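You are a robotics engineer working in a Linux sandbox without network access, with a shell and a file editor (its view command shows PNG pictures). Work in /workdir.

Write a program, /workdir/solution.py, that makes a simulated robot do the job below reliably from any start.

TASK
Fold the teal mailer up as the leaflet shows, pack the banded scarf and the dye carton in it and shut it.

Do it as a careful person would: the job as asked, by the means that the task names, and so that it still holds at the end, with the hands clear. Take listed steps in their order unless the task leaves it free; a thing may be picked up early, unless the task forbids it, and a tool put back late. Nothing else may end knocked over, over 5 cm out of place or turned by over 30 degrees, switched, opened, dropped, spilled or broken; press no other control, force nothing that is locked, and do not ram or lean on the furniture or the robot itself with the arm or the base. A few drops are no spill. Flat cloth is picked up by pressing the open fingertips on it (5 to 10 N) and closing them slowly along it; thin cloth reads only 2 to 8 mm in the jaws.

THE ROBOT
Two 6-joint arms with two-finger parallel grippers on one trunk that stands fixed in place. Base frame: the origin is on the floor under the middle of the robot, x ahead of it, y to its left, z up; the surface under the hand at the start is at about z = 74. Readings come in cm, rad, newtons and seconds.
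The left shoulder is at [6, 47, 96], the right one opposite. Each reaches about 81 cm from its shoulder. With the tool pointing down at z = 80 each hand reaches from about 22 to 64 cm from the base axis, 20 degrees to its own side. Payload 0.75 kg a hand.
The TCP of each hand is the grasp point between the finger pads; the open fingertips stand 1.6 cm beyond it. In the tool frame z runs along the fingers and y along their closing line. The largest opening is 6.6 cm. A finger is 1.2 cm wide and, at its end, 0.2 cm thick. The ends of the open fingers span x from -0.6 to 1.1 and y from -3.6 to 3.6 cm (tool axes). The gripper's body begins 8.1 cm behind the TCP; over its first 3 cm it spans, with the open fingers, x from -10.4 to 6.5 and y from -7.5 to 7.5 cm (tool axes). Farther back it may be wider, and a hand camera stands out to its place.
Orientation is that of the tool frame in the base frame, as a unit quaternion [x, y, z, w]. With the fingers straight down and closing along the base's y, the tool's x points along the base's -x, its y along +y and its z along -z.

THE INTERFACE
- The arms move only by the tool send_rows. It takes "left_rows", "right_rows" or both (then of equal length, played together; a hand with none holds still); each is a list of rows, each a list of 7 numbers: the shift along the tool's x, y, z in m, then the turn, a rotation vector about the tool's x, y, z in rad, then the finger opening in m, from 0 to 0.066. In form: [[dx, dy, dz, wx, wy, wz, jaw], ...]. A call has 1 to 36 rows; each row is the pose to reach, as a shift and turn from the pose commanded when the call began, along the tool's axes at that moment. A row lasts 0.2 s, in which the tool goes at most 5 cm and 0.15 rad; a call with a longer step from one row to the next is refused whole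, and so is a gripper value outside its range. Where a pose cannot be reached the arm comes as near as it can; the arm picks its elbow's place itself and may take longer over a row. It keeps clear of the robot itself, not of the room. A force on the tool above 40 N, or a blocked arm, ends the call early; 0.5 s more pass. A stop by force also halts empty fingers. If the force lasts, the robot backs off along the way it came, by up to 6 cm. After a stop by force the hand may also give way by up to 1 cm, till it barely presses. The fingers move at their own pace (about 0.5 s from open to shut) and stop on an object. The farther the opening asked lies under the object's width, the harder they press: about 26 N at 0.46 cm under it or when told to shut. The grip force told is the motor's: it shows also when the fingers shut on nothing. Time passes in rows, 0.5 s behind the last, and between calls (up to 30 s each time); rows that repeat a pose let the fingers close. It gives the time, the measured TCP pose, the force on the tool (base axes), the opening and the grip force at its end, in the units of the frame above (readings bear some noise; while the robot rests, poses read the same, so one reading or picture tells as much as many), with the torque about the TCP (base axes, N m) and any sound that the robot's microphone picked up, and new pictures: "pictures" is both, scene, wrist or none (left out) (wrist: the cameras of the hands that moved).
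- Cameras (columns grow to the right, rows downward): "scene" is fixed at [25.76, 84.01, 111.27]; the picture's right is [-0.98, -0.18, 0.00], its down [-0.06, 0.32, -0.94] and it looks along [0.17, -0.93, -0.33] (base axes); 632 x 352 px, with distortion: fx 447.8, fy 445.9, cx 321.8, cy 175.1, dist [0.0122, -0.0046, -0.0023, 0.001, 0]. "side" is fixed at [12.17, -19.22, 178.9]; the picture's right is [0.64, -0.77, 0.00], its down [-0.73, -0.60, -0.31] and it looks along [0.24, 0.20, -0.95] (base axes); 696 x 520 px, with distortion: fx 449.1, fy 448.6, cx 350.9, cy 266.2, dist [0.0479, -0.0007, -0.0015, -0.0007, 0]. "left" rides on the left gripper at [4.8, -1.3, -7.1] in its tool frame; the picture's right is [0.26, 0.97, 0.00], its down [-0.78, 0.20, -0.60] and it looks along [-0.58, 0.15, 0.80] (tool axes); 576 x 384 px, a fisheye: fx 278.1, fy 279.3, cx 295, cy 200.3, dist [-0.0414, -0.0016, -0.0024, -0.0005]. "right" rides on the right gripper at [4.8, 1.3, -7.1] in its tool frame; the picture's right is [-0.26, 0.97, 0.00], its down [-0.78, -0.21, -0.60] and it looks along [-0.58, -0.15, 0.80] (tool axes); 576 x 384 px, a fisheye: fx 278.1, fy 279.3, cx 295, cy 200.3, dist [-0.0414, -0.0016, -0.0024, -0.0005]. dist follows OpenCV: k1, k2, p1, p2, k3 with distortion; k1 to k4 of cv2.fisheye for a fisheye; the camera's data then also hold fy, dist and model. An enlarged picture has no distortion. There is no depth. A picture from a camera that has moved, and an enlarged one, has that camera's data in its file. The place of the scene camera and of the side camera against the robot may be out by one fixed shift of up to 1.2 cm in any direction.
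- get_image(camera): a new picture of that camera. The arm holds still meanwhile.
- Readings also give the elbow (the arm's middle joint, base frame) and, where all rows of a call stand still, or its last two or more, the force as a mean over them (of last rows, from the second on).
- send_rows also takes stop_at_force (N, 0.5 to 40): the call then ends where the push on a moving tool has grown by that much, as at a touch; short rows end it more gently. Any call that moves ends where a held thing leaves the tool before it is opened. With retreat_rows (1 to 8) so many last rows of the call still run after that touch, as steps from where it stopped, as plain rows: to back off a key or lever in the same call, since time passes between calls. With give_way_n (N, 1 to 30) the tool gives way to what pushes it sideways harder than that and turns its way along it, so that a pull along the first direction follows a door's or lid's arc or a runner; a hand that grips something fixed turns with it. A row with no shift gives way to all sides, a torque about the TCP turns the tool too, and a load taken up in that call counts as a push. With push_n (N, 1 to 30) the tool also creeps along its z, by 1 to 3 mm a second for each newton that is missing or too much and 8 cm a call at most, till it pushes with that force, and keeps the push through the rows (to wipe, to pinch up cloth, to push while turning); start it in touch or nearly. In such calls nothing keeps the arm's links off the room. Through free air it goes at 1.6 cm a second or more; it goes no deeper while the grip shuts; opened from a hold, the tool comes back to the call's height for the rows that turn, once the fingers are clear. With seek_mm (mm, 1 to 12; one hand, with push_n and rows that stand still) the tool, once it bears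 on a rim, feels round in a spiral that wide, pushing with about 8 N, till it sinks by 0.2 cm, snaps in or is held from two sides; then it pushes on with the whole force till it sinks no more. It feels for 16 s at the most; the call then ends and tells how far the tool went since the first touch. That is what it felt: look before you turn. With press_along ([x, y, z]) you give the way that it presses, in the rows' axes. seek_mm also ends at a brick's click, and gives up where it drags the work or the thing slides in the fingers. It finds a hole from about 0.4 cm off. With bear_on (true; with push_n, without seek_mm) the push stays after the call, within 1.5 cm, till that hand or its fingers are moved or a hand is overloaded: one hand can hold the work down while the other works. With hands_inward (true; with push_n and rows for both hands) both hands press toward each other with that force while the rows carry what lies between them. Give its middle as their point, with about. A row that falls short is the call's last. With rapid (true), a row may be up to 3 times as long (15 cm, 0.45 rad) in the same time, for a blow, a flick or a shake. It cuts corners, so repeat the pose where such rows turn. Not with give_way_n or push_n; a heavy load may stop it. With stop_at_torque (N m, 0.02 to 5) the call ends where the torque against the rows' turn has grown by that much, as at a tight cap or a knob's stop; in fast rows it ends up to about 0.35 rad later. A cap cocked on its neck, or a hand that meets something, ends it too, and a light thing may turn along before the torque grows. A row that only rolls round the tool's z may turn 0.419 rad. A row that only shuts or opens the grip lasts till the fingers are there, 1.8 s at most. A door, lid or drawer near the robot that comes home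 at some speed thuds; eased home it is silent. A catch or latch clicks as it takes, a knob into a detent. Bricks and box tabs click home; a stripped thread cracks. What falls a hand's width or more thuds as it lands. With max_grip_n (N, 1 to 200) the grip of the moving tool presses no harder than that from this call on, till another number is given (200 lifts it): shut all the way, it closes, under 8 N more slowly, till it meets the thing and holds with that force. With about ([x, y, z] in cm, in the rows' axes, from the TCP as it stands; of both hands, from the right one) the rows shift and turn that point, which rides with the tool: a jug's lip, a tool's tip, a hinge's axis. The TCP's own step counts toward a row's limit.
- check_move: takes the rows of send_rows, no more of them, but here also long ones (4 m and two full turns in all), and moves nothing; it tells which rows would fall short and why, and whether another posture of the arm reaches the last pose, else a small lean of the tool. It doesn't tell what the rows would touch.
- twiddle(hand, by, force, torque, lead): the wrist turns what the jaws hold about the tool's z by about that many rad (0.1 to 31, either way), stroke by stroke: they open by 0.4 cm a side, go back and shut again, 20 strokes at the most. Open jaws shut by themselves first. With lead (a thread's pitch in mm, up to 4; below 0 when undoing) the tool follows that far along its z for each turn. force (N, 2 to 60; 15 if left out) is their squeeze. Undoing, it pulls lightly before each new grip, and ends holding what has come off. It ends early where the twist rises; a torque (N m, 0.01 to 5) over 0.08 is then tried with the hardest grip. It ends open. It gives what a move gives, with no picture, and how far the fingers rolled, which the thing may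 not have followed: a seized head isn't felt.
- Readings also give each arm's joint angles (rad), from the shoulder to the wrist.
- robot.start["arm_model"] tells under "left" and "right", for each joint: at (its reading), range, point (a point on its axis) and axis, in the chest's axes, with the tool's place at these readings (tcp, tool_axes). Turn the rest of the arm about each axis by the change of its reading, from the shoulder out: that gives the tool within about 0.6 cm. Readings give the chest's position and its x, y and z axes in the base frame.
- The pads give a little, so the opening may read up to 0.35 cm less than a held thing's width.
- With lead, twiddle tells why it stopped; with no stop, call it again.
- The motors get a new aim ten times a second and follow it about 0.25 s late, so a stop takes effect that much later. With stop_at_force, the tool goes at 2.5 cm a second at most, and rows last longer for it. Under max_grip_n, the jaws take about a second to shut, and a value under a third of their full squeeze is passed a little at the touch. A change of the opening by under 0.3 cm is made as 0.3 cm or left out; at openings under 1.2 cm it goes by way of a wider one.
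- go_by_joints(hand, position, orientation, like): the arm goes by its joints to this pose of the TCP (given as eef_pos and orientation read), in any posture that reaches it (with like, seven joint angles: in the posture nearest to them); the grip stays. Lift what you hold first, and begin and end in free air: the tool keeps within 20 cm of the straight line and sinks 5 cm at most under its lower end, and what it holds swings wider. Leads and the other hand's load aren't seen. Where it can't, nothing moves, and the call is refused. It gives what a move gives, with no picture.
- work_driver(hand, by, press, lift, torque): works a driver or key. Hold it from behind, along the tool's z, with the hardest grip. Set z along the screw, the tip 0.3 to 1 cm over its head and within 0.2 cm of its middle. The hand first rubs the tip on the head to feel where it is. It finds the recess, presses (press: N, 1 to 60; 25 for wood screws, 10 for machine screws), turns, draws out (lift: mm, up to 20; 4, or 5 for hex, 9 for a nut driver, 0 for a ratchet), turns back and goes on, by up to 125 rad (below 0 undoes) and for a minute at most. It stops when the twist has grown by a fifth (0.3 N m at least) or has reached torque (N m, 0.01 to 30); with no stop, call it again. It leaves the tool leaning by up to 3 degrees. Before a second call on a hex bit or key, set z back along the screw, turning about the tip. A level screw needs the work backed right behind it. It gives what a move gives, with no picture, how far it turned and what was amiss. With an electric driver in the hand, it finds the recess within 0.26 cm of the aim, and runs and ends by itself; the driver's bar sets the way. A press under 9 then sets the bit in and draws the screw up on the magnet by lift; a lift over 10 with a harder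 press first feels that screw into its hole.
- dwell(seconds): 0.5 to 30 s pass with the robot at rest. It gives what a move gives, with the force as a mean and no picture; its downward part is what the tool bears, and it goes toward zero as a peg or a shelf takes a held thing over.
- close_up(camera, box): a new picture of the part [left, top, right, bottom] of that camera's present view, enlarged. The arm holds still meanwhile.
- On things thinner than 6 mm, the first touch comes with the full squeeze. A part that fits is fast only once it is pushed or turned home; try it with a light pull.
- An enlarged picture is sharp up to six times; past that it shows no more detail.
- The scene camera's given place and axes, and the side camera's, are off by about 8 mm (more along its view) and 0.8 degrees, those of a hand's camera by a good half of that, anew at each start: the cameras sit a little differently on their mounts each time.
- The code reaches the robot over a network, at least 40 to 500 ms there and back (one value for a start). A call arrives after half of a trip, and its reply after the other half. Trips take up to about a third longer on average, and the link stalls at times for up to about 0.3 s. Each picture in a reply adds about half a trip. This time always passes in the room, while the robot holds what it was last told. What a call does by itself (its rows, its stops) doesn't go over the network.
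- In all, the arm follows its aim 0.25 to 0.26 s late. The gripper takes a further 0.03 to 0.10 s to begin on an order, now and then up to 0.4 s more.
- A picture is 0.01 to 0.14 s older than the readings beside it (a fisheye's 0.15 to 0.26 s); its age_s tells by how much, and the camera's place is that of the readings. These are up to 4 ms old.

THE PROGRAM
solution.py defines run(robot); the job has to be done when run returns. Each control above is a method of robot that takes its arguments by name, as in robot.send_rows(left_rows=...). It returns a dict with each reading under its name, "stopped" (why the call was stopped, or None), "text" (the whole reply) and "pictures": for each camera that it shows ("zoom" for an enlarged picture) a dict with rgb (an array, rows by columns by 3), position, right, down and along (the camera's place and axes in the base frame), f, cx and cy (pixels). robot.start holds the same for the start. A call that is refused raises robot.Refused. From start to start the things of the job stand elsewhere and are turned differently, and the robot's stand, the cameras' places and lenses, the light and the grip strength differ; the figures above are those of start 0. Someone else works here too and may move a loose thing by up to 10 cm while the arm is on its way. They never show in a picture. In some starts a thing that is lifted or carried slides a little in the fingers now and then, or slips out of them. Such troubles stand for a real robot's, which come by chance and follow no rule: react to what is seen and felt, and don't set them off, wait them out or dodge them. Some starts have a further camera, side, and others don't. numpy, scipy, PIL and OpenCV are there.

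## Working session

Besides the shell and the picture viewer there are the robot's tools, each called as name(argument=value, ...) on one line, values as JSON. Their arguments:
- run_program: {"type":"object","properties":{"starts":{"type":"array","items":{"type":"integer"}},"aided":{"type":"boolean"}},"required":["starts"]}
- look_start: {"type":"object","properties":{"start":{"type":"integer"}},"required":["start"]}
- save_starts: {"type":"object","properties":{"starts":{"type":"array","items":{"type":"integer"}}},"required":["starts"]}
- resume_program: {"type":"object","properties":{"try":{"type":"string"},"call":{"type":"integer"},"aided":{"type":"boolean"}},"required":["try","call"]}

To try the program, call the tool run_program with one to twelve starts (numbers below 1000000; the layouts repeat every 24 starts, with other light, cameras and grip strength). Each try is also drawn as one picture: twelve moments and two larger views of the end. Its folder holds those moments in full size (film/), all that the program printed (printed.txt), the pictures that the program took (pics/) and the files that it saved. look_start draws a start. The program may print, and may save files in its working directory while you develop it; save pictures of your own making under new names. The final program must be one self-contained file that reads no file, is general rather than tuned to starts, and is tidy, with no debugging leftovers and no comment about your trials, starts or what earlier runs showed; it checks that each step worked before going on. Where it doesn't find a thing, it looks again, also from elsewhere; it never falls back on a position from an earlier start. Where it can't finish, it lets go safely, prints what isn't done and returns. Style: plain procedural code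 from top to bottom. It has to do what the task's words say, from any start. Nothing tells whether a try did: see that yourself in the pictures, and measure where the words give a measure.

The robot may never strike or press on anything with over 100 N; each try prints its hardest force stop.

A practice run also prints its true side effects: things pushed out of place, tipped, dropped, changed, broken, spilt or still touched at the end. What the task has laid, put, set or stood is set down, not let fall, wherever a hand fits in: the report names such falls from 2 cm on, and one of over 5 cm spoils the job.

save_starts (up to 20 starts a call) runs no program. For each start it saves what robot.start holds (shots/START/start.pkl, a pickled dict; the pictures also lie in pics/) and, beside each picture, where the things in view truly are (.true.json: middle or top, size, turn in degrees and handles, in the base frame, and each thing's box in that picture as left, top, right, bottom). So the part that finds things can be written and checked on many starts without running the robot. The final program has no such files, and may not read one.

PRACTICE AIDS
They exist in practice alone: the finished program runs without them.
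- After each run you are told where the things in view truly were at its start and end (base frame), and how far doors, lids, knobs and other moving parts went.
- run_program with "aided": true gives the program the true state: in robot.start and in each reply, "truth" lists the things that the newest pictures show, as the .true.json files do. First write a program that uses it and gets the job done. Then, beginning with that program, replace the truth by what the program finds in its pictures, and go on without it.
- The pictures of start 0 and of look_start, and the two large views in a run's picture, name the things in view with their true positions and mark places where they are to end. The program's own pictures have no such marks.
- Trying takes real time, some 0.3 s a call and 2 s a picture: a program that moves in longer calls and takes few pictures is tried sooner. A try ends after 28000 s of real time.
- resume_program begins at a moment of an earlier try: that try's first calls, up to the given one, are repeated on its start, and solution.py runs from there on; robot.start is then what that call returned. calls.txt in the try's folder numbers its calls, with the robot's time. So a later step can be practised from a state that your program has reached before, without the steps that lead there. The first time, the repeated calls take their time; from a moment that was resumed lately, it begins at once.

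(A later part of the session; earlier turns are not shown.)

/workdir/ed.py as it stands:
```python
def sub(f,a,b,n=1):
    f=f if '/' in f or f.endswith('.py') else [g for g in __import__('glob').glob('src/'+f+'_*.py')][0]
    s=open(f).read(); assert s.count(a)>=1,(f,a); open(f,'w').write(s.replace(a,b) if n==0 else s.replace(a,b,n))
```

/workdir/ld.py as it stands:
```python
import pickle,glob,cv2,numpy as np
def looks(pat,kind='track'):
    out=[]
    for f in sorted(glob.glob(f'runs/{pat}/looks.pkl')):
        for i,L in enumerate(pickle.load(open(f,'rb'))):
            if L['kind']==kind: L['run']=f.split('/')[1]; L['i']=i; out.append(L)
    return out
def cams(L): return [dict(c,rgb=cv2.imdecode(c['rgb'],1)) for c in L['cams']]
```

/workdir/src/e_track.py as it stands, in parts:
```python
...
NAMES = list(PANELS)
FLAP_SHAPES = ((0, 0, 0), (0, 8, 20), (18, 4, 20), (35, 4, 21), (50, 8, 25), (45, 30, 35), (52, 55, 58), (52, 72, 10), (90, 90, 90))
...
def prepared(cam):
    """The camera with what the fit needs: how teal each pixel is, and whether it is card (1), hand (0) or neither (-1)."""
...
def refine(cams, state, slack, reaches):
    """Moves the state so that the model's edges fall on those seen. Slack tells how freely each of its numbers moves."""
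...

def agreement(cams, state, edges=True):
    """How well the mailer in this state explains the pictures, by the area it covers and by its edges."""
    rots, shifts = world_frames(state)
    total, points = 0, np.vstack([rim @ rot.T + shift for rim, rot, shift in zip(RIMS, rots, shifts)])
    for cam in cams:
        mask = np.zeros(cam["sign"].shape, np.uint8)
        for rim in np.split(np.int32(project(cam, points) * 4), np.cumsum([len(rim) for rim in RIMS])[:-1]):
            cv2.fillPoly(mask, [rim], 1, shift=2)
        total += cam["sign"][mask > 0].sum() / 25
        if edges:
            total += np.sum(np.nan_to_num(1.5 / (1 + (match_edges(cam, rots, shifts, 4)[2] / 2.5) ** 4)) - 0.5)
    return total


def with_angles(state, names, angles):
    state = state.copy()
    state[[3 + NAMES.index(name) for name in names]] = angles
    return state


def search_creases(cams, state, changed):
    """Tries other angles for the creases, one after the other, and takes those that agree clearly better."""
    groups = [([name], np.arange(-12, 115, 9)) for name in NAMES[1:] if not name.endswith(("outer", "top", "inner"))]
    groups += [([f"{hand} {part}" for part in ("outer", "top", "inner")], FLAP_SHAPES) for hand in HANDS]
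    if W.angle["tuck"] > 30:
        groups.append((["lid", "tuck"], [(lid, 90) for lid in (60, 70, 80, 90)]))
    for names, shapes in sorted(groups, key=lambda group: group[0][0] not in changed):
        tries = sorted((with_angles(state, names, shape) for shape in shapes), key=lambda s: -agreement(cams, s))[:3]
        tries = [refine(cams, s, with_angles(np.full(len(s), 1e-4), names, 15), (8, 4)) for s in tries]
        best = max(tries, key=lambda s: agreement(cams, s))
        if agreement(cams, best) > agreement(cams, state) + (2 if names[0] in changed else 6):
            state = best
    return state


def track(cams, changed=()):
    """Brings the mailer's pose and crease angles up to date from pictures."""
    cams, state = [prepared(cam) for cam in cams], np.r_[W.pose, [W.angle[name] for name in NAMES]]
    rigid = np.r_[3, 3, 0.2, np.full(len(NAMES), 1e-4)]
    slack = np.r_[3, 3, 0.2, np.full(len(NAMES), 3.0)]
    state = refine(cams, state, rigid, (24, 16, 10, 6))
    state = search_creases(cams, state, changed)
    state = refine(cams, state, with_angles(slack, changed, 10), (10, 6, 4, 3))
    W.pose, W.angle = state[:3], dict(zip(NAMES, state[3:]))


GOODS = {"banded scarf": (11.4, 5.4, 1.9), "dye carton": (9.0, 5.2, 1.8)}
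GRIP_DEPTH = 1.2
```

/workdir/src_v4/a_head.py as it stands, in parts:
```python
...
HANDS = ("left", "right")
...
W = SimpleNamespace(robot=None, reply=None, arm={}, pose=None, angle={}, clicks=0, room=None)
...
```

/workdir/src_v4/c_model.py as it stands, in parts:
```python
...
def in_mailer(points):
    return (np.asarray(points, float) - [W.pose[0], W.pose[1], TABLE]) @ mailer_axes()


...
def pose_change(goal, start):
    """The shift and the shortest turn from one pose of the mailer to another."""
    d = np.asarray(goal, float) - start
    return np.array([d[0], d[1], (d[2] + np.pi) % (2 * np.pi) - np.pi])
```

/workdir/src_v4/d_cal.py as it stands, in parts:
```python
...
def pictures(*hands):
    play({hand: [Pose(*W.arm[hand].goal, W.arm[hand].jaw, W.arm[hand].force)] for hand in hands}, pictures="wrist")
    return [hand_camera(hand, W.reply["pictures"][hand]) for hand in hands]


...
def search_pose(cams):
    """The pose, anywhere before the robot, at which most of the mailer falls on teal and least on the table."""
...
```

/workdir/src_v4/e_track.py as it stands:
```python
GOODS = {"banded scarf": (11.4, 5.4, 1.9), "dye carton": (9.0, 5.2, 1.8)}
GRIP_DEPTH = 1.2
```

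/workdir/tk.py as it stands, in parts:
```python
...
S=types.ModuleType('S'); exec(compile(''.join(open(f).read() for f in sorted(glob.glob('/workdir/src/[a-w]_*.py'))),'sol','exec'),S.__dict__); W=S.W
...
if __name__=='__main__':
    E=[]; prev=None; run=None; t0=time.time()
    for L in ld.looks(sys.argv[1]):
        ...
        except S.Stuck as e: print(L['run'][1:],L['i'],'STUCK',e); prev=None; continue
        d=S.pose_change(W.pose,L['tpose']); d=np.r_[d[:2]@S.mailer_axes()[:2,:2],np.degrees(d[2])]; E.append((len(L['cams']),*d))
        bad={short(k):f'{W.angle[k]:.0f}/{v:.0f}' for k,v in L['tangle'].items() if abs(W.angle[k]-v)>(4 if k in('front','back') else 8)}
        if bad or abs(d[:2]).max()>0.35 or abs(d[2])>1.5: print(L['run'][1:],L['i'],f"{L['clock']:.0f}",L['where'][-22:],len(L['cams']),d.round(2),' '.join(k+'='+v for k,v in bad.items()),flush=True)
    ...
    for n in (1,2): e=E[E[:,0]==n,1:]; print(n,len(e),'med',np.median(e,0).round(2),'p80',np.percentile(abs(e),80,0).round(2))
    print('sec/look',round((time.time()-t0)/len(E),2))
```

```bash
cd /workdir; python3 - <<'EOF'
s=open('src/e_track.py').read()
a=s.index('def with_angles'); b=s.index('GOODS = ')
s=s[:a]+'''def with_angles(state, names, angles):
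    state = state.copy()
    state[[3 + NAMES.index(name) for name in names]] = angles
    return state


def side_flap(hand):
    return [f"{hand} {part}" for part in ("outer", "top", "inner")]


def settled(state):
    """The state within what the box allows: a rolled-in side wall holds its ears and the walls square."""
    angle = dict(zip(NAMES, state[3:]))
    for hand in HANDS:
        if angle[hand + " outer"] > 82 and sum(angle[name] for name in side_flap(hand)) > 255:
            state = with_angles(state, side_flap(hand) + [hand + " front ear", hand + " back ear", "front", "back"], 90)
    return with_angles(state, ["lid"], min(angle["lid"], 91))


def search_creases(cams, state, creases, gain):
    """Tries other angles for these creases, one after the other, and takes those that agree better by gain."""
    groups = [([name], np.arange(-12, 115, 9)) for name in NAMES[1:] if not name.endswith(("outer", "top", "inner"))]
    groups += [(side_flap(hand), FLAP_SHAPES) for hand in HANDS]
    if W.angle["tuck"] > 30:
        groups.append((["lid", "tuck"], [(lid, 90) for lid in (60, 70, 80, 90)]))
    for names, shapes in groups:
        if names[0] in creases:
            slack = with_angles(np.full(len(state), 1e-4), names, 15)
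            tries = sorted((settled(with_angles(state, names, shape)) for shape in shapes), key=lambda s: -agreement(cams, s))
            best = max((settled(refine(cams, s, slack, (8, 4))) for s in tries[:3]), key=lambda s: agreement(cams, s))
            if agreement(cams, best) > agreement(cams, state) + gain:
                state = best
    return state


def track(cams, changed=()):
    """Brings the mailer's pose and crease angles up to date from pictures. The changed creases may stand at any angle."""
    cams, angles = [prepared(cam) for cam in cams], [W.angle[name] for name in NAMES]
    rigid, slack = (np.r_[3, 3, 0.2, np.full(len(NAMES), degrees)] for degrees in (1e-4, 3))
    found = []
    for pose in (W.pose, W.pose + pose_change(search_pose(cams)[0], W.pose)):
        state = search_creases(cams, refine(cams, np.r_[pose, angles], rigid, (20, 12, 6)), changed, 2)
        found.append(settled(refine(cams, state, with_angles(slack, changed, 10), (10, 6, 4, 3))))
    state = found[int(agreement(cams, found[1]) > agreement(cams, found[0]) + 15)]
    if len(cams) > 1:
        state = settled(refine(cams, search_creases(cams, state, NAMES, 8), slack, (6, 4, 3)))
    W.pose, W.angle = state[:3], dict(zip(NAMES, state[3:]))


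'''+s[b:]
open('src/e_track.py','w').write(s)
from ed import sub
sub('e','def agreement(cams, state, edges=True):','def agreement(cams, state):')
sub('e','''        if edges:
            total +=''','''        total +=''')
sub('tk.py',"E.append((len(L['cams']),*d))","""E.append((len(L['cams']),*d))
        if len(L['cams'])==1: sg=np.sign(S.in_mailer(L['cams'][0]['position'])[0]); OWN.setdefault(L['where'].split('/')[-1],[]).append(d*[sg,1,sg])""")
sub('tk.py',"E=[]; prev","OWN={}; E=[]; prev")
sub('tk.py',"    print('sec/look'","    for k,v in OWN.items(): print(k,len(v),np.mean(v,0).round(2),np.std(v,0).round(2))\n    print('sec/look'")
EOF
export OMP_NUM_THREADS=1; (python3 tk.py "072_start[27]*" c;) > o1.txt & python3 tk.py "072_start1[56]" c > o2.txt; wait; cat o1.txt o2.txt;  python3 tk.py "072_start[03]" c > o1.txt & python3 tk.py "07[01]*" c > o2.txt; wait; cat o1.txt o2.txt
```

```text
72_start20 8 224 s/lift_wall/raise_wall 1 [ 0.1   0.21 -0.38] lfe=0/11
72_start20 47 1166 shut_box 2 [ 0.38  0.09 -0.2 ] 
72_start7 3 126 s/lift_wall/raise_wall 1 [-0.1   0.15  0.16] lbe=-0/12
72_start7 6 192 s/lift_wall/raise_wall 1 [-0.21  0.16  0.21] lfe=-1/15
1 38 med [-0.    0.16  0.02] p80 [0.16 0.2  0.46]
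2 47 med [-0.01  0.12 -0.01] p80 [0.11 0.16 0.45]
loosen_ear 4 [-0.   0.1 -0.1] [0.02 0.06 0.41]
raise_wall 4 [0.05 0.15 0.1 ] [0.11 0.04 0.28]
crease_front_wall 2 [-0.01  0.18  0.01] [0.04 0.03 0.23]
crease_back_wall 2 [-0.01  0.16 -0.33] [0.04 0.01 0.09]
fold_ear 8 [-0.05  0.15 -0.16] [0.04 0.06 0.14]
straighten_walls 2 [-0.11  0.22 -0.23] [0.01 0.05 0.1 ]
lift_side 4 [-0.07  0.19 -0.13] [0.07 0.06 0.3 ]
latch_side 4 [-0.05  0.11  0.01] [0.1  0.05 0.16]
fold_wing 4 [-0.2   0.21 -0.49] [0.06 0.09 0.1 ]
fold_tuck 2 [-0.23  0.17 -0.44] [0.11 0.02 0.45]
shut_lid 2 [-0.18  0.13 -0.18] [0.02 0.04 0.56]
sec/look 1.06
72_start15 5 171 s/lift_wall/raise_wall 1 [ 0.1   0.01 -0.26] lbe=-0/10
72_start15 8 239 s/lift_wall/raise_wall 1 [ 0.14  0.15 -0.08] lfe=1/12
72_start15 32 883 fold_sides 2 [-0.02 -0.   -0.14] lt=90/70 li=90/109
72_start15 33 910 pack_goods/stage 2 [-0.05 -0.01 -0.63] lt=90/70 li=90/108
72_start15 36 971 pack_goods 2 [ 0.01 -0.11 -0.4 ] lt=78/55 li=15/62
72_start15 37 998 pack_goods/stage 2 [-0.18 -0.15 -0.37] lt=64/55 li=50/62
72_start15 40 1060 pack_goods 2 [-0.16 -0.09 -0.25] lt=66/57 li=50/62
72_start15 41 1072 shut_box/fold_wing 1 [-0.18  0.01 -0.5 ] li=50/62 lt=67/57
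72_start15 42 1122 shut_box 2 [-0.13 -0.01 -0.53] lt=68/57 li=50/62
72_start15 43 1135 shut_box/fold_wing 1 [-0.02  0.11 -0.12] lt=68/57 li=50/62
72_start15 44 1185 shut_box 2 [-0.23 -0.1  -0.33] lt=68/57 li=49/62
72_start15 45 1198 shut_box/fold_tuck 1 [0.07 0.02 0.31] lt=68/57 li=49/62
72_start15 46 1236 shut_box 2 [-0.06 -0.08 -0.19] lt=69/57 li=50/62
72_start15 47 1249 shut_box/shut_lid 1 [ 0.27  0.14 -0.16] lt=69/57 li=49/62
72_start15 48 1285 shut_box 2 [-0.02 -0.09 -0.25] lt=68/46 li=48/73 lbe=90/99
72_start15 49 1312 shut_box/stage 2 [-0.22 -0.02 -0.26] lt=67/46 li=46/73
72_start15 50 1325 shut_box/shut_lid 1 [ 0.09 -0.03  0.46] lt=67/46 li=46/73
72_start15 51 1366 shut_box 2 [-0.13 -0.09 -0.27] lt=68/46 li=46/72 lbe=90/99
72_start15 52 1394 shut_box/stage 2 [-0.27 -0.01  0.09] lt=68/47 li=45/72 lbe=90/99
72_start15 53 1406 shut_box/shut_lid 1 [-0.13 -0.13 -0.29] lt=68/47 li=45/72
72_start15 54 1447 shut_box 2 [-0.11 -0.15 -0.19] rw=5/88 lt=68/46 li=45/72 lbe=90/99
72_start15 55 1474 shut_box/stage 2 [-0.12 -0.08  0.01] lt=68/46 li=44/72 lbe=90/99
72_start15 56 1486 shut_box/shut_lid 1 [ 0.02 -0.07 -0.19] lt=68/46
72_start15 57 1520 shut_box 2 [-0.22 -0.24  0.56] rw=13/88 lt=69/46 li=44/72 lbe=90/99
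72_start16 3 128 s/lift_wall/raise_wall 1 [ 0.04 -0.05 -0.47] lbe=0/12
72_start16 6 194 s/lift_wall/raise_wall 1 [-0.09  0.11 -0.39] lfe=-1/15
1 41 med [ 0.02  0.08 -0.21] p80 [0.17 0.14 0.47]
2 56 med [-0.   -0.01 -0.22] p80 [0.12 0.12 0.41]
loosen_ear 4 [0.04 0.04 0.22] [0.08 0.07 0.36]
raise_wall 4 [-0.05  0.06  0.3 ] [0.09 0.08 0.15]
crease_front_wall 2 [-0.09  0.06  0.4 ] [0.09 0.05 0.23]
crease_back_wall 2 [-0.01  0.09 -0.14] [0.07 0.01 0.19]
fold_ear 8 [-0.01  0.08 -0.19] [0.07 0.12 0.36]
straighten_walls 2 [ 0.05  0.17 -0.59] [0.03 0.16 0.26]
lift_side 4 [-0.06  0.05 -0.13] [0.06 0.11 0.14]
latch_side 4 [-0.16  0.09  0.12] [0.03 0.05 0.38]
fold_wing 4 [-0.12  0.09 -0.24] [0.08 0.06 0.47]
fold_tuck 2 [-0.16  0.09 -0.21] [0.09 0.07 0.09]
shut_lid 5 [-0.1   0.01 -0.03] [0.15 0.1  0.31]
sec/look 1.06
72_start0 4 169 s/lift_wall/raise_wall 1 [-0.33  0.2  -0.1 ] lbe=-1/11
72_start0 7 242 s/lift_wall/raise_wall 1 [-0.23 -0.14  0.25] lfe=-1/12
72_start0 28 814 fold_sides 2 [-0.18  0.07 -0.08] ri=10/-1 rt=65/73
72_start0 29 830 fold_sides/latch_side 1 [-0.13  0.09  0.13] front=74/89 ri=10/-1 rt=64/73
72_start0 30 871 fold_sides 2 [-0.04  0.05 -0.19] rfe=90/102
72_start0 31 887 fold_sides/latch_side 1 [-0.15  0.02 -0.32] rfe=90/102
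72_start0 32 930 fold_sides 2 [-0.12  0.04 -0.63] rfe=92/101
72_start3 4 147 s/lift_wall/raise_wall 1 [-0.15  0.04  0.1 ] lbe=0/12
72_start3 7 214 s/lift_wall/raise_wall 1 [-0.13  0.05  0.15] lfe=-2/13
72_start3 27 700 fold_sides 2 [  -3.76   -6.58 -149.75] rfe=117/88 rt=-1/49 lfe=-11/98 ri=14/63 ro=26/52 lt=72/1 li=11/1 lo=53/1 rbe=-4/86 lbe=118/99 front=15/82 back=60/0
72_start3 28 727 fold_sides/stage 2 [ -1.93 -13.95 178.56] lt=56/1 li=58/1 lo=50/-0 ro=57/43 front=120/81 lbe=119/99 rbe=1/88 lw=-19/0 back=59/0
72_start3 29 754 fold_sides/stage 2 [ 2.05  4.38 -2.14] lfe=-6/98 lt=21/1 lo=51/-0 li=34/1 ro=58/42 front=121/81 lbe=119/99 rbe=105/88 lw=-19/0 back=106/1
72_start3 30 781 fold_sides/stage 2 [ 2.15  3.95 -2.98] lfe=-6/98 lt=21/1 lo=51/-0 li=34/1 ro=58/44 front=121/81 lbe=27/99 rbe=105/88 lw=-18/0 back=105/0
72_start3 31 807 fold_sides/stage 2 [ 2.17  3.93 -4.08] lfe=-14/98 lt=21/1 lo=51/-0 li=34/1 ro=58/45 lbe=27/99 rbe=125/88 lw=68/1 back=-13/1 lid=-20/-1
72_start3 32 834 fold_sides/stage 2 [ 2.51  3.66 -2.5 ] lfe=-14/98 lo=50/-1 li=26/1 rt=61/49 lbe=28/99 ri=1/63 rbe=125/88 lw=70/1 back=-11/0 lid=-20/0
72_start3 33 861 fold_sides/stage 2 [  1.2    3.11 -11.66] lfe=-14/97 lo=52/-1 li=26/1 rt=61/49 lbe=29/99 ri=1/63 lw=30/1 rbe=127/88 back=-10/0 lid=-20/0
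72_start3 34 889 fold_sides/stage 2 [  0.15   3.31 -13.59] lfe=-13/97 lo=54/-1 lt=10/1 li=27/1 front=87/81 rt=60/49 lbe=20/99 ri=0/63 lw=30/0 rbe=127/88 back=-7/0 lid=-19/0
72_start3 35 916 fold_sides/stage 2 [  0.85   3.83 -11.28] lfe=-10/97 lo=57/-1 lt=10/1 front=87/81 li=27/1 rt=61/49 lbe=21/99 ri=0/63 lw=30/0 rbe=127/88 back=-7/0 lid=-20/0
1 29 med [-0.12  0.1   0.11] p80 [0.16 0.15 0.3 ]
2 38 med [-0.04  0.06 -0.16] p80 [0.58 3.23 2.36]
loosen_ear 4 [ 0.09  0.11 -0.18] [0.03 0.06 0.18]
raise_wall 4 [ 0.21  0.04 -0.1 ] [0.08 0.12 0.13]
crease_front_wall 2 [ 0.17  0.12 -0.34] [0.02 0.03 0.07]
crease_back_wall 2 [ 0.18  0.16 -0.1 ] [0.05 0.04 0.05]
fold_ear 8 [ 0.01  0.11 -0.05] [0.08 0.05 0.14]
straighten_walls 2 [-0.1   0.17 -0.41] [0.03 0.03 0.01]
lift_side 2 [-0.15  0.09  0.17] [0.03 0.02 0.07]
latch_side 5 [-0.11  0.08 -0.15] [0.03 0.03 0.28]
sec/look 1.11
70_start4 3 133 s/lift_wall/loosen_ear 1 [-0.27 -0.4  -0.2 ] 
70_start4 4 166 s/lift_wall/raise_wall 1 [-0.2  -0.45 -0.12] 
70_start4 6 202 s/lift_wall/loosen_ear 1 [-0.32 -0.36 -0.14] 
70_start4 10 284 s/lift_wall/loosen_ear 1 [-0.26 -0.41 -0.24] 
70_start4 12 346 s/lift_wall/loosen_ear 1 [-0.24 -0.43  0.1 ] 
70_start4 13 399 raise_walls 2 [-0.3  -0.37  0.07] 
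70_start4 14 407 s/lift_wall/loosen_ear 1 [-0.25 -0.42  0.11] 
1 20 med [-0.11 -0.02 -0.15] p80 [0.24 0.4  0.3 ]
2 25 med [-0.05  0.03  0.07] p80 [0.22 0.28 0.28]
loosen_ear 9 [ 0.17 -0.21  0.07] [0.12 0.23 0.17]
raise_wall 7 [ 0.11 -0.1   0.17] [0.07 0.18 0.12]
crease_front_wall 2 [0.06 0.06 0.21] [0.05 0.   0.17]
crease_back_wall 2 [0.04 0.03 0.33] [0.03 0.03 0.03]
sec/look 1.03
```

```bash
cd /workdir && ls && wc -l src/*.py && cat build.sh && cat exp/e51.py && cat src/a_head.py src/b_arm.py
```

```text
an1.py
an10.py
an11.py
an12.py
an13.py
an2.py
an3.py
an4.py
an5.py
an6.py
an7.py
an8.py
an9.py
build.sh
cal20.pkl
chk.py
d1.py
d2.py
dry.py
ed.py
exp
feas.py
fing.py
fmap.py
g1.py
geo0.py
kin.py
last.sh
lay.py
ld.py
lg.py
lib0.py
map0.py
model.py
mos.py
o1.txt
o2.txt
outl.py
p1.py
p2.py
p3.py
p4.py
p5.py
pics
plan.py
poses.pkl
q6.py
rect0.py
rm.py
runs
shots
solution.py
src
src_v1
src_v2
src_v3
src_v4
st0.py
start0
summ.py
t1.py
t2.py
t3.py
t4.py
t5.py
t6.py
t7.py
t8.py
tk.py
truth0.pkl
   81 src/a_head.py
  217 src/b_arm.py
  115 src/c_model.py
  165 src/d_cal.py
  161 src/e_track.py
  429 src/f_fold.py
  147 src/g_stage.py
   47 src/h_pack.py
   84 src/w_run.py
   83 src/x_dev.py
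 1529 total
#!/bin/bash
# usage: build.sh exp.py
cd /workdir; cat src/[a-w]_*.py src/x_dev.py $1 > solution.py; python3 -c "import ast;ast.parse(open('solution.py').read())"
def run(robot): guarded(robot,None,raise_walls,fold_ears,fold_sides,pack_goods,shut_box)
"""Folds a roll-end tuck-top mailer, packs a scarf and a dye carton in it and shuts it. Lengths are in cm."""
import re
from collections import namedtuple
from types import SimpleNamespace

import cv2
import numpy as np
from scipy.ndimage import map_coordinates
from scipy.optimize import least_squares, lsq_linear
from scipy.spatial.transform import Rotation

HANDS = ("left", "right")
SIDE = {"left": -1, "right": 1}
OTHER = {"left": "right", "right": "left"}
TABLE = 74.0
UP = np.array([0.0, 0.0, 1.0])
OPEN = 6.6
SETTING = 10.0      # seconds for which a fold is held, so that the crease sets
UPRIGHT = 85.0      # degrees from which a wall counts as upright

# What the program knows: the arms, the mailer's pose (x, y, yaw) and crease angles, and the free room on the table.
W = SimpleNamespace(robot=None, reply=None, arm={}, pose=None, angle={}, clicks=0, room=None)


# ---------------------------------------------------------------- geometry

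def unit(v):
    v = np.asarray(v, float)
    return v / np.linalg.norm(v)


def turn(v):
    """Rotation matrix of a rotation vector."""
    a = np.sqrt(v[0] * v[0] + v[1] * v[1] + v[2] * v[2])
    if a < 1e-12:
        return np.eye(3)
    k = np.array([[0, -v[2], v[1]], [v[2], 0, -v[0]], [-v[1], v[0], 0]]) / a
    return np.eye(3) + np.sin(a) * k + (1 - np.cos(a)) * k @ k


def turn_of(matrix):
    return Rotation.from_matrix(matrix).as_rotvec()


def about(axis, degrees):
    return turn(unit(axis) * np.radians(degrees))


def project(cam, points):
    d = (np.asarray(points) - cam["position"]) @ cam["R"]
    x, y, z = d[..., 0], d[..., 1], d[..., 2]
    k = cam.get("dist", np.zeros(5))
    if cam.get("model") == "fisheye":
        r = np.hypot(x, y) + 1e-9
        t = np.arctan2(r, z)
        t2 = np.minimum(t, 1.6) ** 2
        s = t * (1 + t2 * (k[0] + t2 * (k[1] + t2 * (k[2] + t2 * k[3])))) / r
        u, v = x * s, y * s
    else:
        z = np.maximum(z, 1e-3)
        x, y = x / z, y / z
        r2 = np.minimum(x * x + y * y, 2)
        s = 1 + r2 * (k[0] + r2 * (k[1] + r2 * k[4]))
        u = x * s + 2 * k[2] * x * y + k[3] * (r2 + 2 * x * x)
        v = y * s + k[2] * (r2 + 2 * y * y) + 2 * k[3] * x * y
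    return np.stack([cam["cx"] + cam["f"] * u, cam["cy"] + cam.get("fy", cam["f"]) * v], -1)


def camera_of(picture):
    u, _, vt = np.linalg.svd(np.array([picture["right"], picture["down"], picture["along"]], float).T)
    return dict(picture, R=u @ vt, position=np.array(picture["position"], float))


def nudged(cam, d):
    return dict(cam, position=cam["position"] + d[:3], R=turn(d[3:]) @ cam["R"])


def sample(image, uv):
    return map_coordinates(image, [uv[..., 1], uv[..., 0]], order=1, mode="nearest")


# ---------------------------------------------------------------- the arms

JOINTS = [0, 1, 3, 4, 5, 6]
STIFFNESS = np.array([120.0, 115.0, 170.0, 30.0, 60.0, 8.0])
LIMITS = np.radians([[-170, -100, 16, -150, 12, -171], [170, 67, 172, 150, 122, 130]])
LEAD = np.array([[-3, -45, -12, -1, -4, -4], [3, -5, 3, 5, 4, 4]]) / 1000

Pose = namedtuple("Pose", "p rot jaw force finger", defaults=(np.zeros(3), 0))


class Stuck(Exception):
    """The job cannot go on."""


class Blocked(Exception):
    """A move was cut short."""


def make_arm(start, hand):
    model = start["arm_model"][hand]
    chest = np.array(start["chest position"], float).round(1)
    axes = np.array(model["axis"])[JOINTS]
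    pose = np.array(start[hand + "_eef_pos"]), Rotation.from_quat(start[hand + "_orientation"]).as_matrix()
    return SimpleNamespace(
        q0=np.array(model["at"])[JOINTS], point=np.array(model["point"])[JOINTS] + chest,
        axis=axes / np.linalg.norm(axes, axis=1)[:, None],
        tcp=np.array(model["tcp"]) + chest, tool=Rotation.from_matrix(np.array(model["tool_axes"]).T).as_matrix(),
        q=np.array(start[hand + "_joint angles"])[JOINTS], offset=np.zeros(6), lead=LEAD.copy(), way=np.full(6, 0.5),
        force=np.zeros(3), lost=True, jaw=start[hand + "_grip_width"], mount=None, goal=pose, command=pose)


def forward(arm, q):
    """TCP position, tool axes, Jacobian and joint places at the joint angles q."""
    rot, shift, axes, points = np.eye(3), np.zeros(3), [], []
    for i in range(6):
        axes.append(rot @ arm.axis[i])
        points.append(rot @ arm.point[i] + shift)
        step = turn(arm.axis[i] * (q[i] - arm.q0[i]))
        shift = shift + rot @ (arm.point[i] - step @ arm.point[i])
        rot = rot @ step
    p, axes, points = rot @ arm.tcp + shift, np.array(axes), np.array(points)
    return p, rot @ arm.tool, np.vstack([np.cross(axes, p - points).T, axes.T]), points


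def fingertip(jaw, finger):
    """A fingertip in the tool frame. Finger 0 is the middle of both."""
    return np.array([0.38, finger * (jaw / 2 + 0.1), 1.6])


def inverse(arm, p, rot, q, tip=np.zeros(3)):
    """Joint angles that put the tip in its place; at a joint's limit the tool's turn gives way. Also both misses."""
    q, weight = np.clip(q, *LIMITS), np.array([3.0, 3.0, 1.0])[:, None] * rot.T
    for k in range(80):
        p1, r1, jac, _ = forward(arm, q)
        miss = np.r_[p - p1 + (rot - r1) @ tip, weight @ turn_of(rot @ r1.T)]
        jac = np.vstack([jac[:3] + np.cross(jac[3:].T, r1 @ tip).T, weight @ jac[3:]])
        damping = 0.1 + 0.15 * max(0, k - 10)
        d = np.linalg.solve(jac.T @ jac + damping ** 2 * np.eye(6), jac.T @ miss)
        if (q + d < LIMITS[0]).any() or (q + d > LIMITS[1]).any():
            d = lsq_linear(np.vstack([jac, damping * np.eye(6)]), np.r_[miss, np.zeros(6)], tuple(LIMITS - q), "bvls").x
        if np.abs(d).max() < 5e-5:
            break
        q = q + d * min(1, 0.25 / np.abs(d).max())
    return q, np.linalg.norm(miss[:3]), np.degrees(np.linalg.norm(turn_of(rot @ r1.T)))


def tool_pose(hand):
    arm = W.arm[hand]
    return forward(arm, arm.q + arm.offset)[:2]


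def take_readings(reply):
    W.reply = reply
    W.clicks += sum(line.count("click") for line in reply["text"].split("\n") if line.startswith("heard"))
    for hand, arm in W.arm.items():
        arm.q = np.array(reply[hand + "_joint angles"])[JOINTS]


def densify(arm, path, speed, spin):
    """Poses one row apart, from the arm's last goal through the path. The working fingertip goes straight."""
    rows, last = [], Pose(*arm.goal, arm.jaw, arm.force)
    for pose in path:
        start, end = (k.p + k.rot @ fingertip(k.jaw, pose.finger) for k in (last, pose))
        w, extra = turn_of(pose.rot @ last.rot.T), pose.force - last.force
        n = int(np.ceil(max(1, np.linalg.norm([pose.p - last.p, end - start, extra / 4], axis=1).max() / speed,
                            np.linalg.norm(w) / spin)))
        for t in np.arange(1, n + 1) / n:
            rot, jaw = turn(w * t) @ last.rot, last.jaw + (pose.jaw - last.jaw) * t
            rows.append(Pose(start + (end - start) * t - rot @ fingertip(jaw, pose.finger), rot, jaw,
                             last.force + extra * t, pose.finger))
        last = pose
    return rows


def joint_loads(jac):
    """How hard the arm's weight bears on each joint, against a middling reach."""
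    return np.array([1, (25 + abs(jac[2, 1])) / 75, (15 + abs(jac[2, 2])) / 45, 1, 1, 1])


def motor_aim(arm, q, way, force):
    """The pose to command so that the soft joints, which trail by sag and friction, stand at q and exert the force."""
    jac = forward(arm, q)[2]
    lead = (arm.lead[0] * (1 - way) + arm.lead[1] * way) * joint_loads(jac)
    return forward(arm, q - arm.offset + lead + jac[:3].T @ force / 100 / STIFFNESS)[:2]


def motor_rows(arm, rows):
    """For each pose: what to command, the jaw, and the goal, force, joints and joint ways that this stands for."""
    last, way, out = inverse(arm, *arm.goal, arm.q + arm.offset)[0], arm.way, []
    for p, rot, jaw, force, finger in rows:
        q, miss, twist = inverse(arm, p, rot, last, fingertip(jaw, finger))
        if miss > 0.3 or twist > 45:
            raise Stuck("a pose is out of the arm's reach")
        last, way = q, np.clip(way + (q - last) / 0.004, 0, 1)
        out.append((motor_aim(arm, q, way, force), jaw, forward(arm, q)[:2], force, q, way))
    return out


def next_call(plans, first, count):
    """The rows of one call, from step first of the plans on, and the step that each row belongs to."""
    call, steps = {hand + "_rows": [] for hand in plans}, []
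    origin = {hand: W.arm[hand].command for hand in plans}
    for k in range(first, count):
        moves = {}
        for hand, rows in plans.items():
            (p0, r0), step = W.arm[hand].command, rows[min(k, len(rows) - 1)]
            moves[hand] = p0, r0, step[0][0] - p0, turn_of(step[0][1] @ r0.T), step
        parts = int(max(max(np.linalg.norm(d) / 4.9, np.linalg.norm(w) / 0.147) for _, _, d, w, _ in moves.values())) + 1
        if len(steps) + parts > 36:
            break
        steps += [k] * parts
        for hand, (p0, r0, d, w, step) in moves.items():
            arm, (p, rot) = W.arm[hand], origin[hand]
            arm.command, arm.jaw, arm.goal, arm.force, _, arm.way = step
            call[hand + "_rows"] += [[*(rot.T @ (p0 + d * t - p) / 100).tolist(), *turn_of(rot.T @ turn(w * t) @ r0).tolist(),
                                      float(arm.jaw) / 100] for t in np.arange(1, parts + 1) / parts]
    return call, steps


def play(paths, speed=3.0, spin=0.11, hold=0, free=False, carrying=False, **options):
    """Moves the hands along paths of true poses. In free air the miss at the end refines the motor model."""
    plans = {hand: motor_rows(W.arm[hand], densify(W.arm[hand], path, speed, spin)) for hand, path in paths.items()}
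    count, first = max(len(rows) for rows in plans.values()) + hold, 0
    while first < count:
        call, steps = next_call(plans, first, count)
        take_readings(W.robot.send_rows(**call, **options))
        first, stop = steps[-1] + 1, W.reply["stopped"]
        if not stop:
            continue
        for arm in W.arm.values():
            arm.command, arm.lost = motor_aim(arm, arm.q + arm.offset, np.full(6, 0.5), np.zeros(3)), True
        if carrying or "left the tool" not in stop:
            for hand, arm in W.arm.items():
                arm.goal, arm.force, arm.way = tool_pose(hand), np.zeros(3), np.full(6, 0.5)
            raise Blocked(stop)
        first = steps[min(int(re.search(r"row (\d+)", stop)[1]), len(steps)) - 1]
        for hand, arm in W.arm.items():
            plans.setdefault(hand, motor_rows(arm, [Pose(*arm.goal, arm.jaw, arm.force)]))
    for hand in paths if free else ():
        arm, rows = W.arm[hand], plans[hand]
        q = rows[-1][4]
        if np.linalg.norm(tool_pose(hand)[0] - arm.goal[0]) > 1.5:
            arm.lost = True
        if not arm.lost:
            miss = np.clip(q - arm.q - arm.offset, -0.015, 0.015) / joint_loads(forward(arm, q)[2])
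            moved = np.abs(q - rows[max(0, len(rows) - 4)][4]) > 0.004
            arm.lead = np.clip(arm.lead + 0.4 * miss * moved * [arm.way == 0, arm.way == 1], LEAD - 0.02, LEAD + 0.02)


def anchor(hand):
    """After a stop the robot's aim is only roughly known. This sets it outright; the hand must be in free air."""
    arm = W.arm[hand]
    take_readings(W.robot.go_by_joints(hand=hand, position=arm.command[0].tolist(), like=W.reply[hand + "_joint angles"],
                                       orientation=Rotation.from_matrix(arm.command[1]).as_quat().tolist()))
    arm.lost = False


def posture(arm, pose):
    """Joint angles for a pose, with the elbow up and the wrist bent downward, and the misses of place and turn."""
    found = []
    for twist, roll in ((0, 0), (0, -2), (1.2, -2), (-1.2, 1), (1.2, 1), (-1.2, -1)):
        found.append(inverse(arm, pose.p, pose.rot, [arm.q[0], 0.2, 1.6, twist, 1.0, roll], fingertip(pose.jaw, pose.finger)))
        if found[-1][1] < 0.05 and found[-1][2] < 0.5:
            break
    return found[np.argmin([30 * miss + twist + 2 * k for k, (_, miss, twist) in enumerate(found)])]


def flight(hand, *poses):
    """A path through the poses on which the fingertips go straight and the wrist's joints turn evenly."""
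    arm, path = W.arm[hand], []
    p0, jaw0 = arm.goal[0], arm.jaw
    q = q0 = inverse(arm, *arm.goal, arm.q + arm.offset)[0]
    for pose in poses:
        q1, miss, twist = posture(arm, pose)
        if miss > 0.3 or twist > 45:
            raise Stuck("a pose is out of the arm's reach")
        p1, r1 = forward(arm, q1)[:2]
        steps = int(np.abs(q1 - q0)[3:].max() / 0.3) + 1
        for t in np.arange(1, steps) / steps:
            q = np.r_[q[:3], (q0 + (q1 - q0) * t)[3:]]
            for _ in range(8):
                p, rot, jac, _ = forward(arm, q)
                q[:3] += np.linalg.solve(jac[:3, :3].T @ jac[:3, :3] + 30 * np.eye(3), jac[:3, :3].T @ (p0 + (p1 - p0) * t - p))
            path.append(Pose(*forward(arm, q)[:2], jaw0 + (pose.jaw - jaw0) * t))
        path.append(Pose(p1, r1, pose.jaw))
        p0, q0, q, jaw0 = p1, q1, q1, pose.jaw
    return path


def fly(**poses):
    """Moves hands through free air, each through its list of poses."""
    for hand in poses:
        if W.arm[hand].lost and tool_pose(hand)[0][2] > TABLE + 9:
            anchor(hand)
    play({hand: flight(hand, *stops) for hand, stops in poses.items()}, speed=4.0, spin=0.13, free=True)
```

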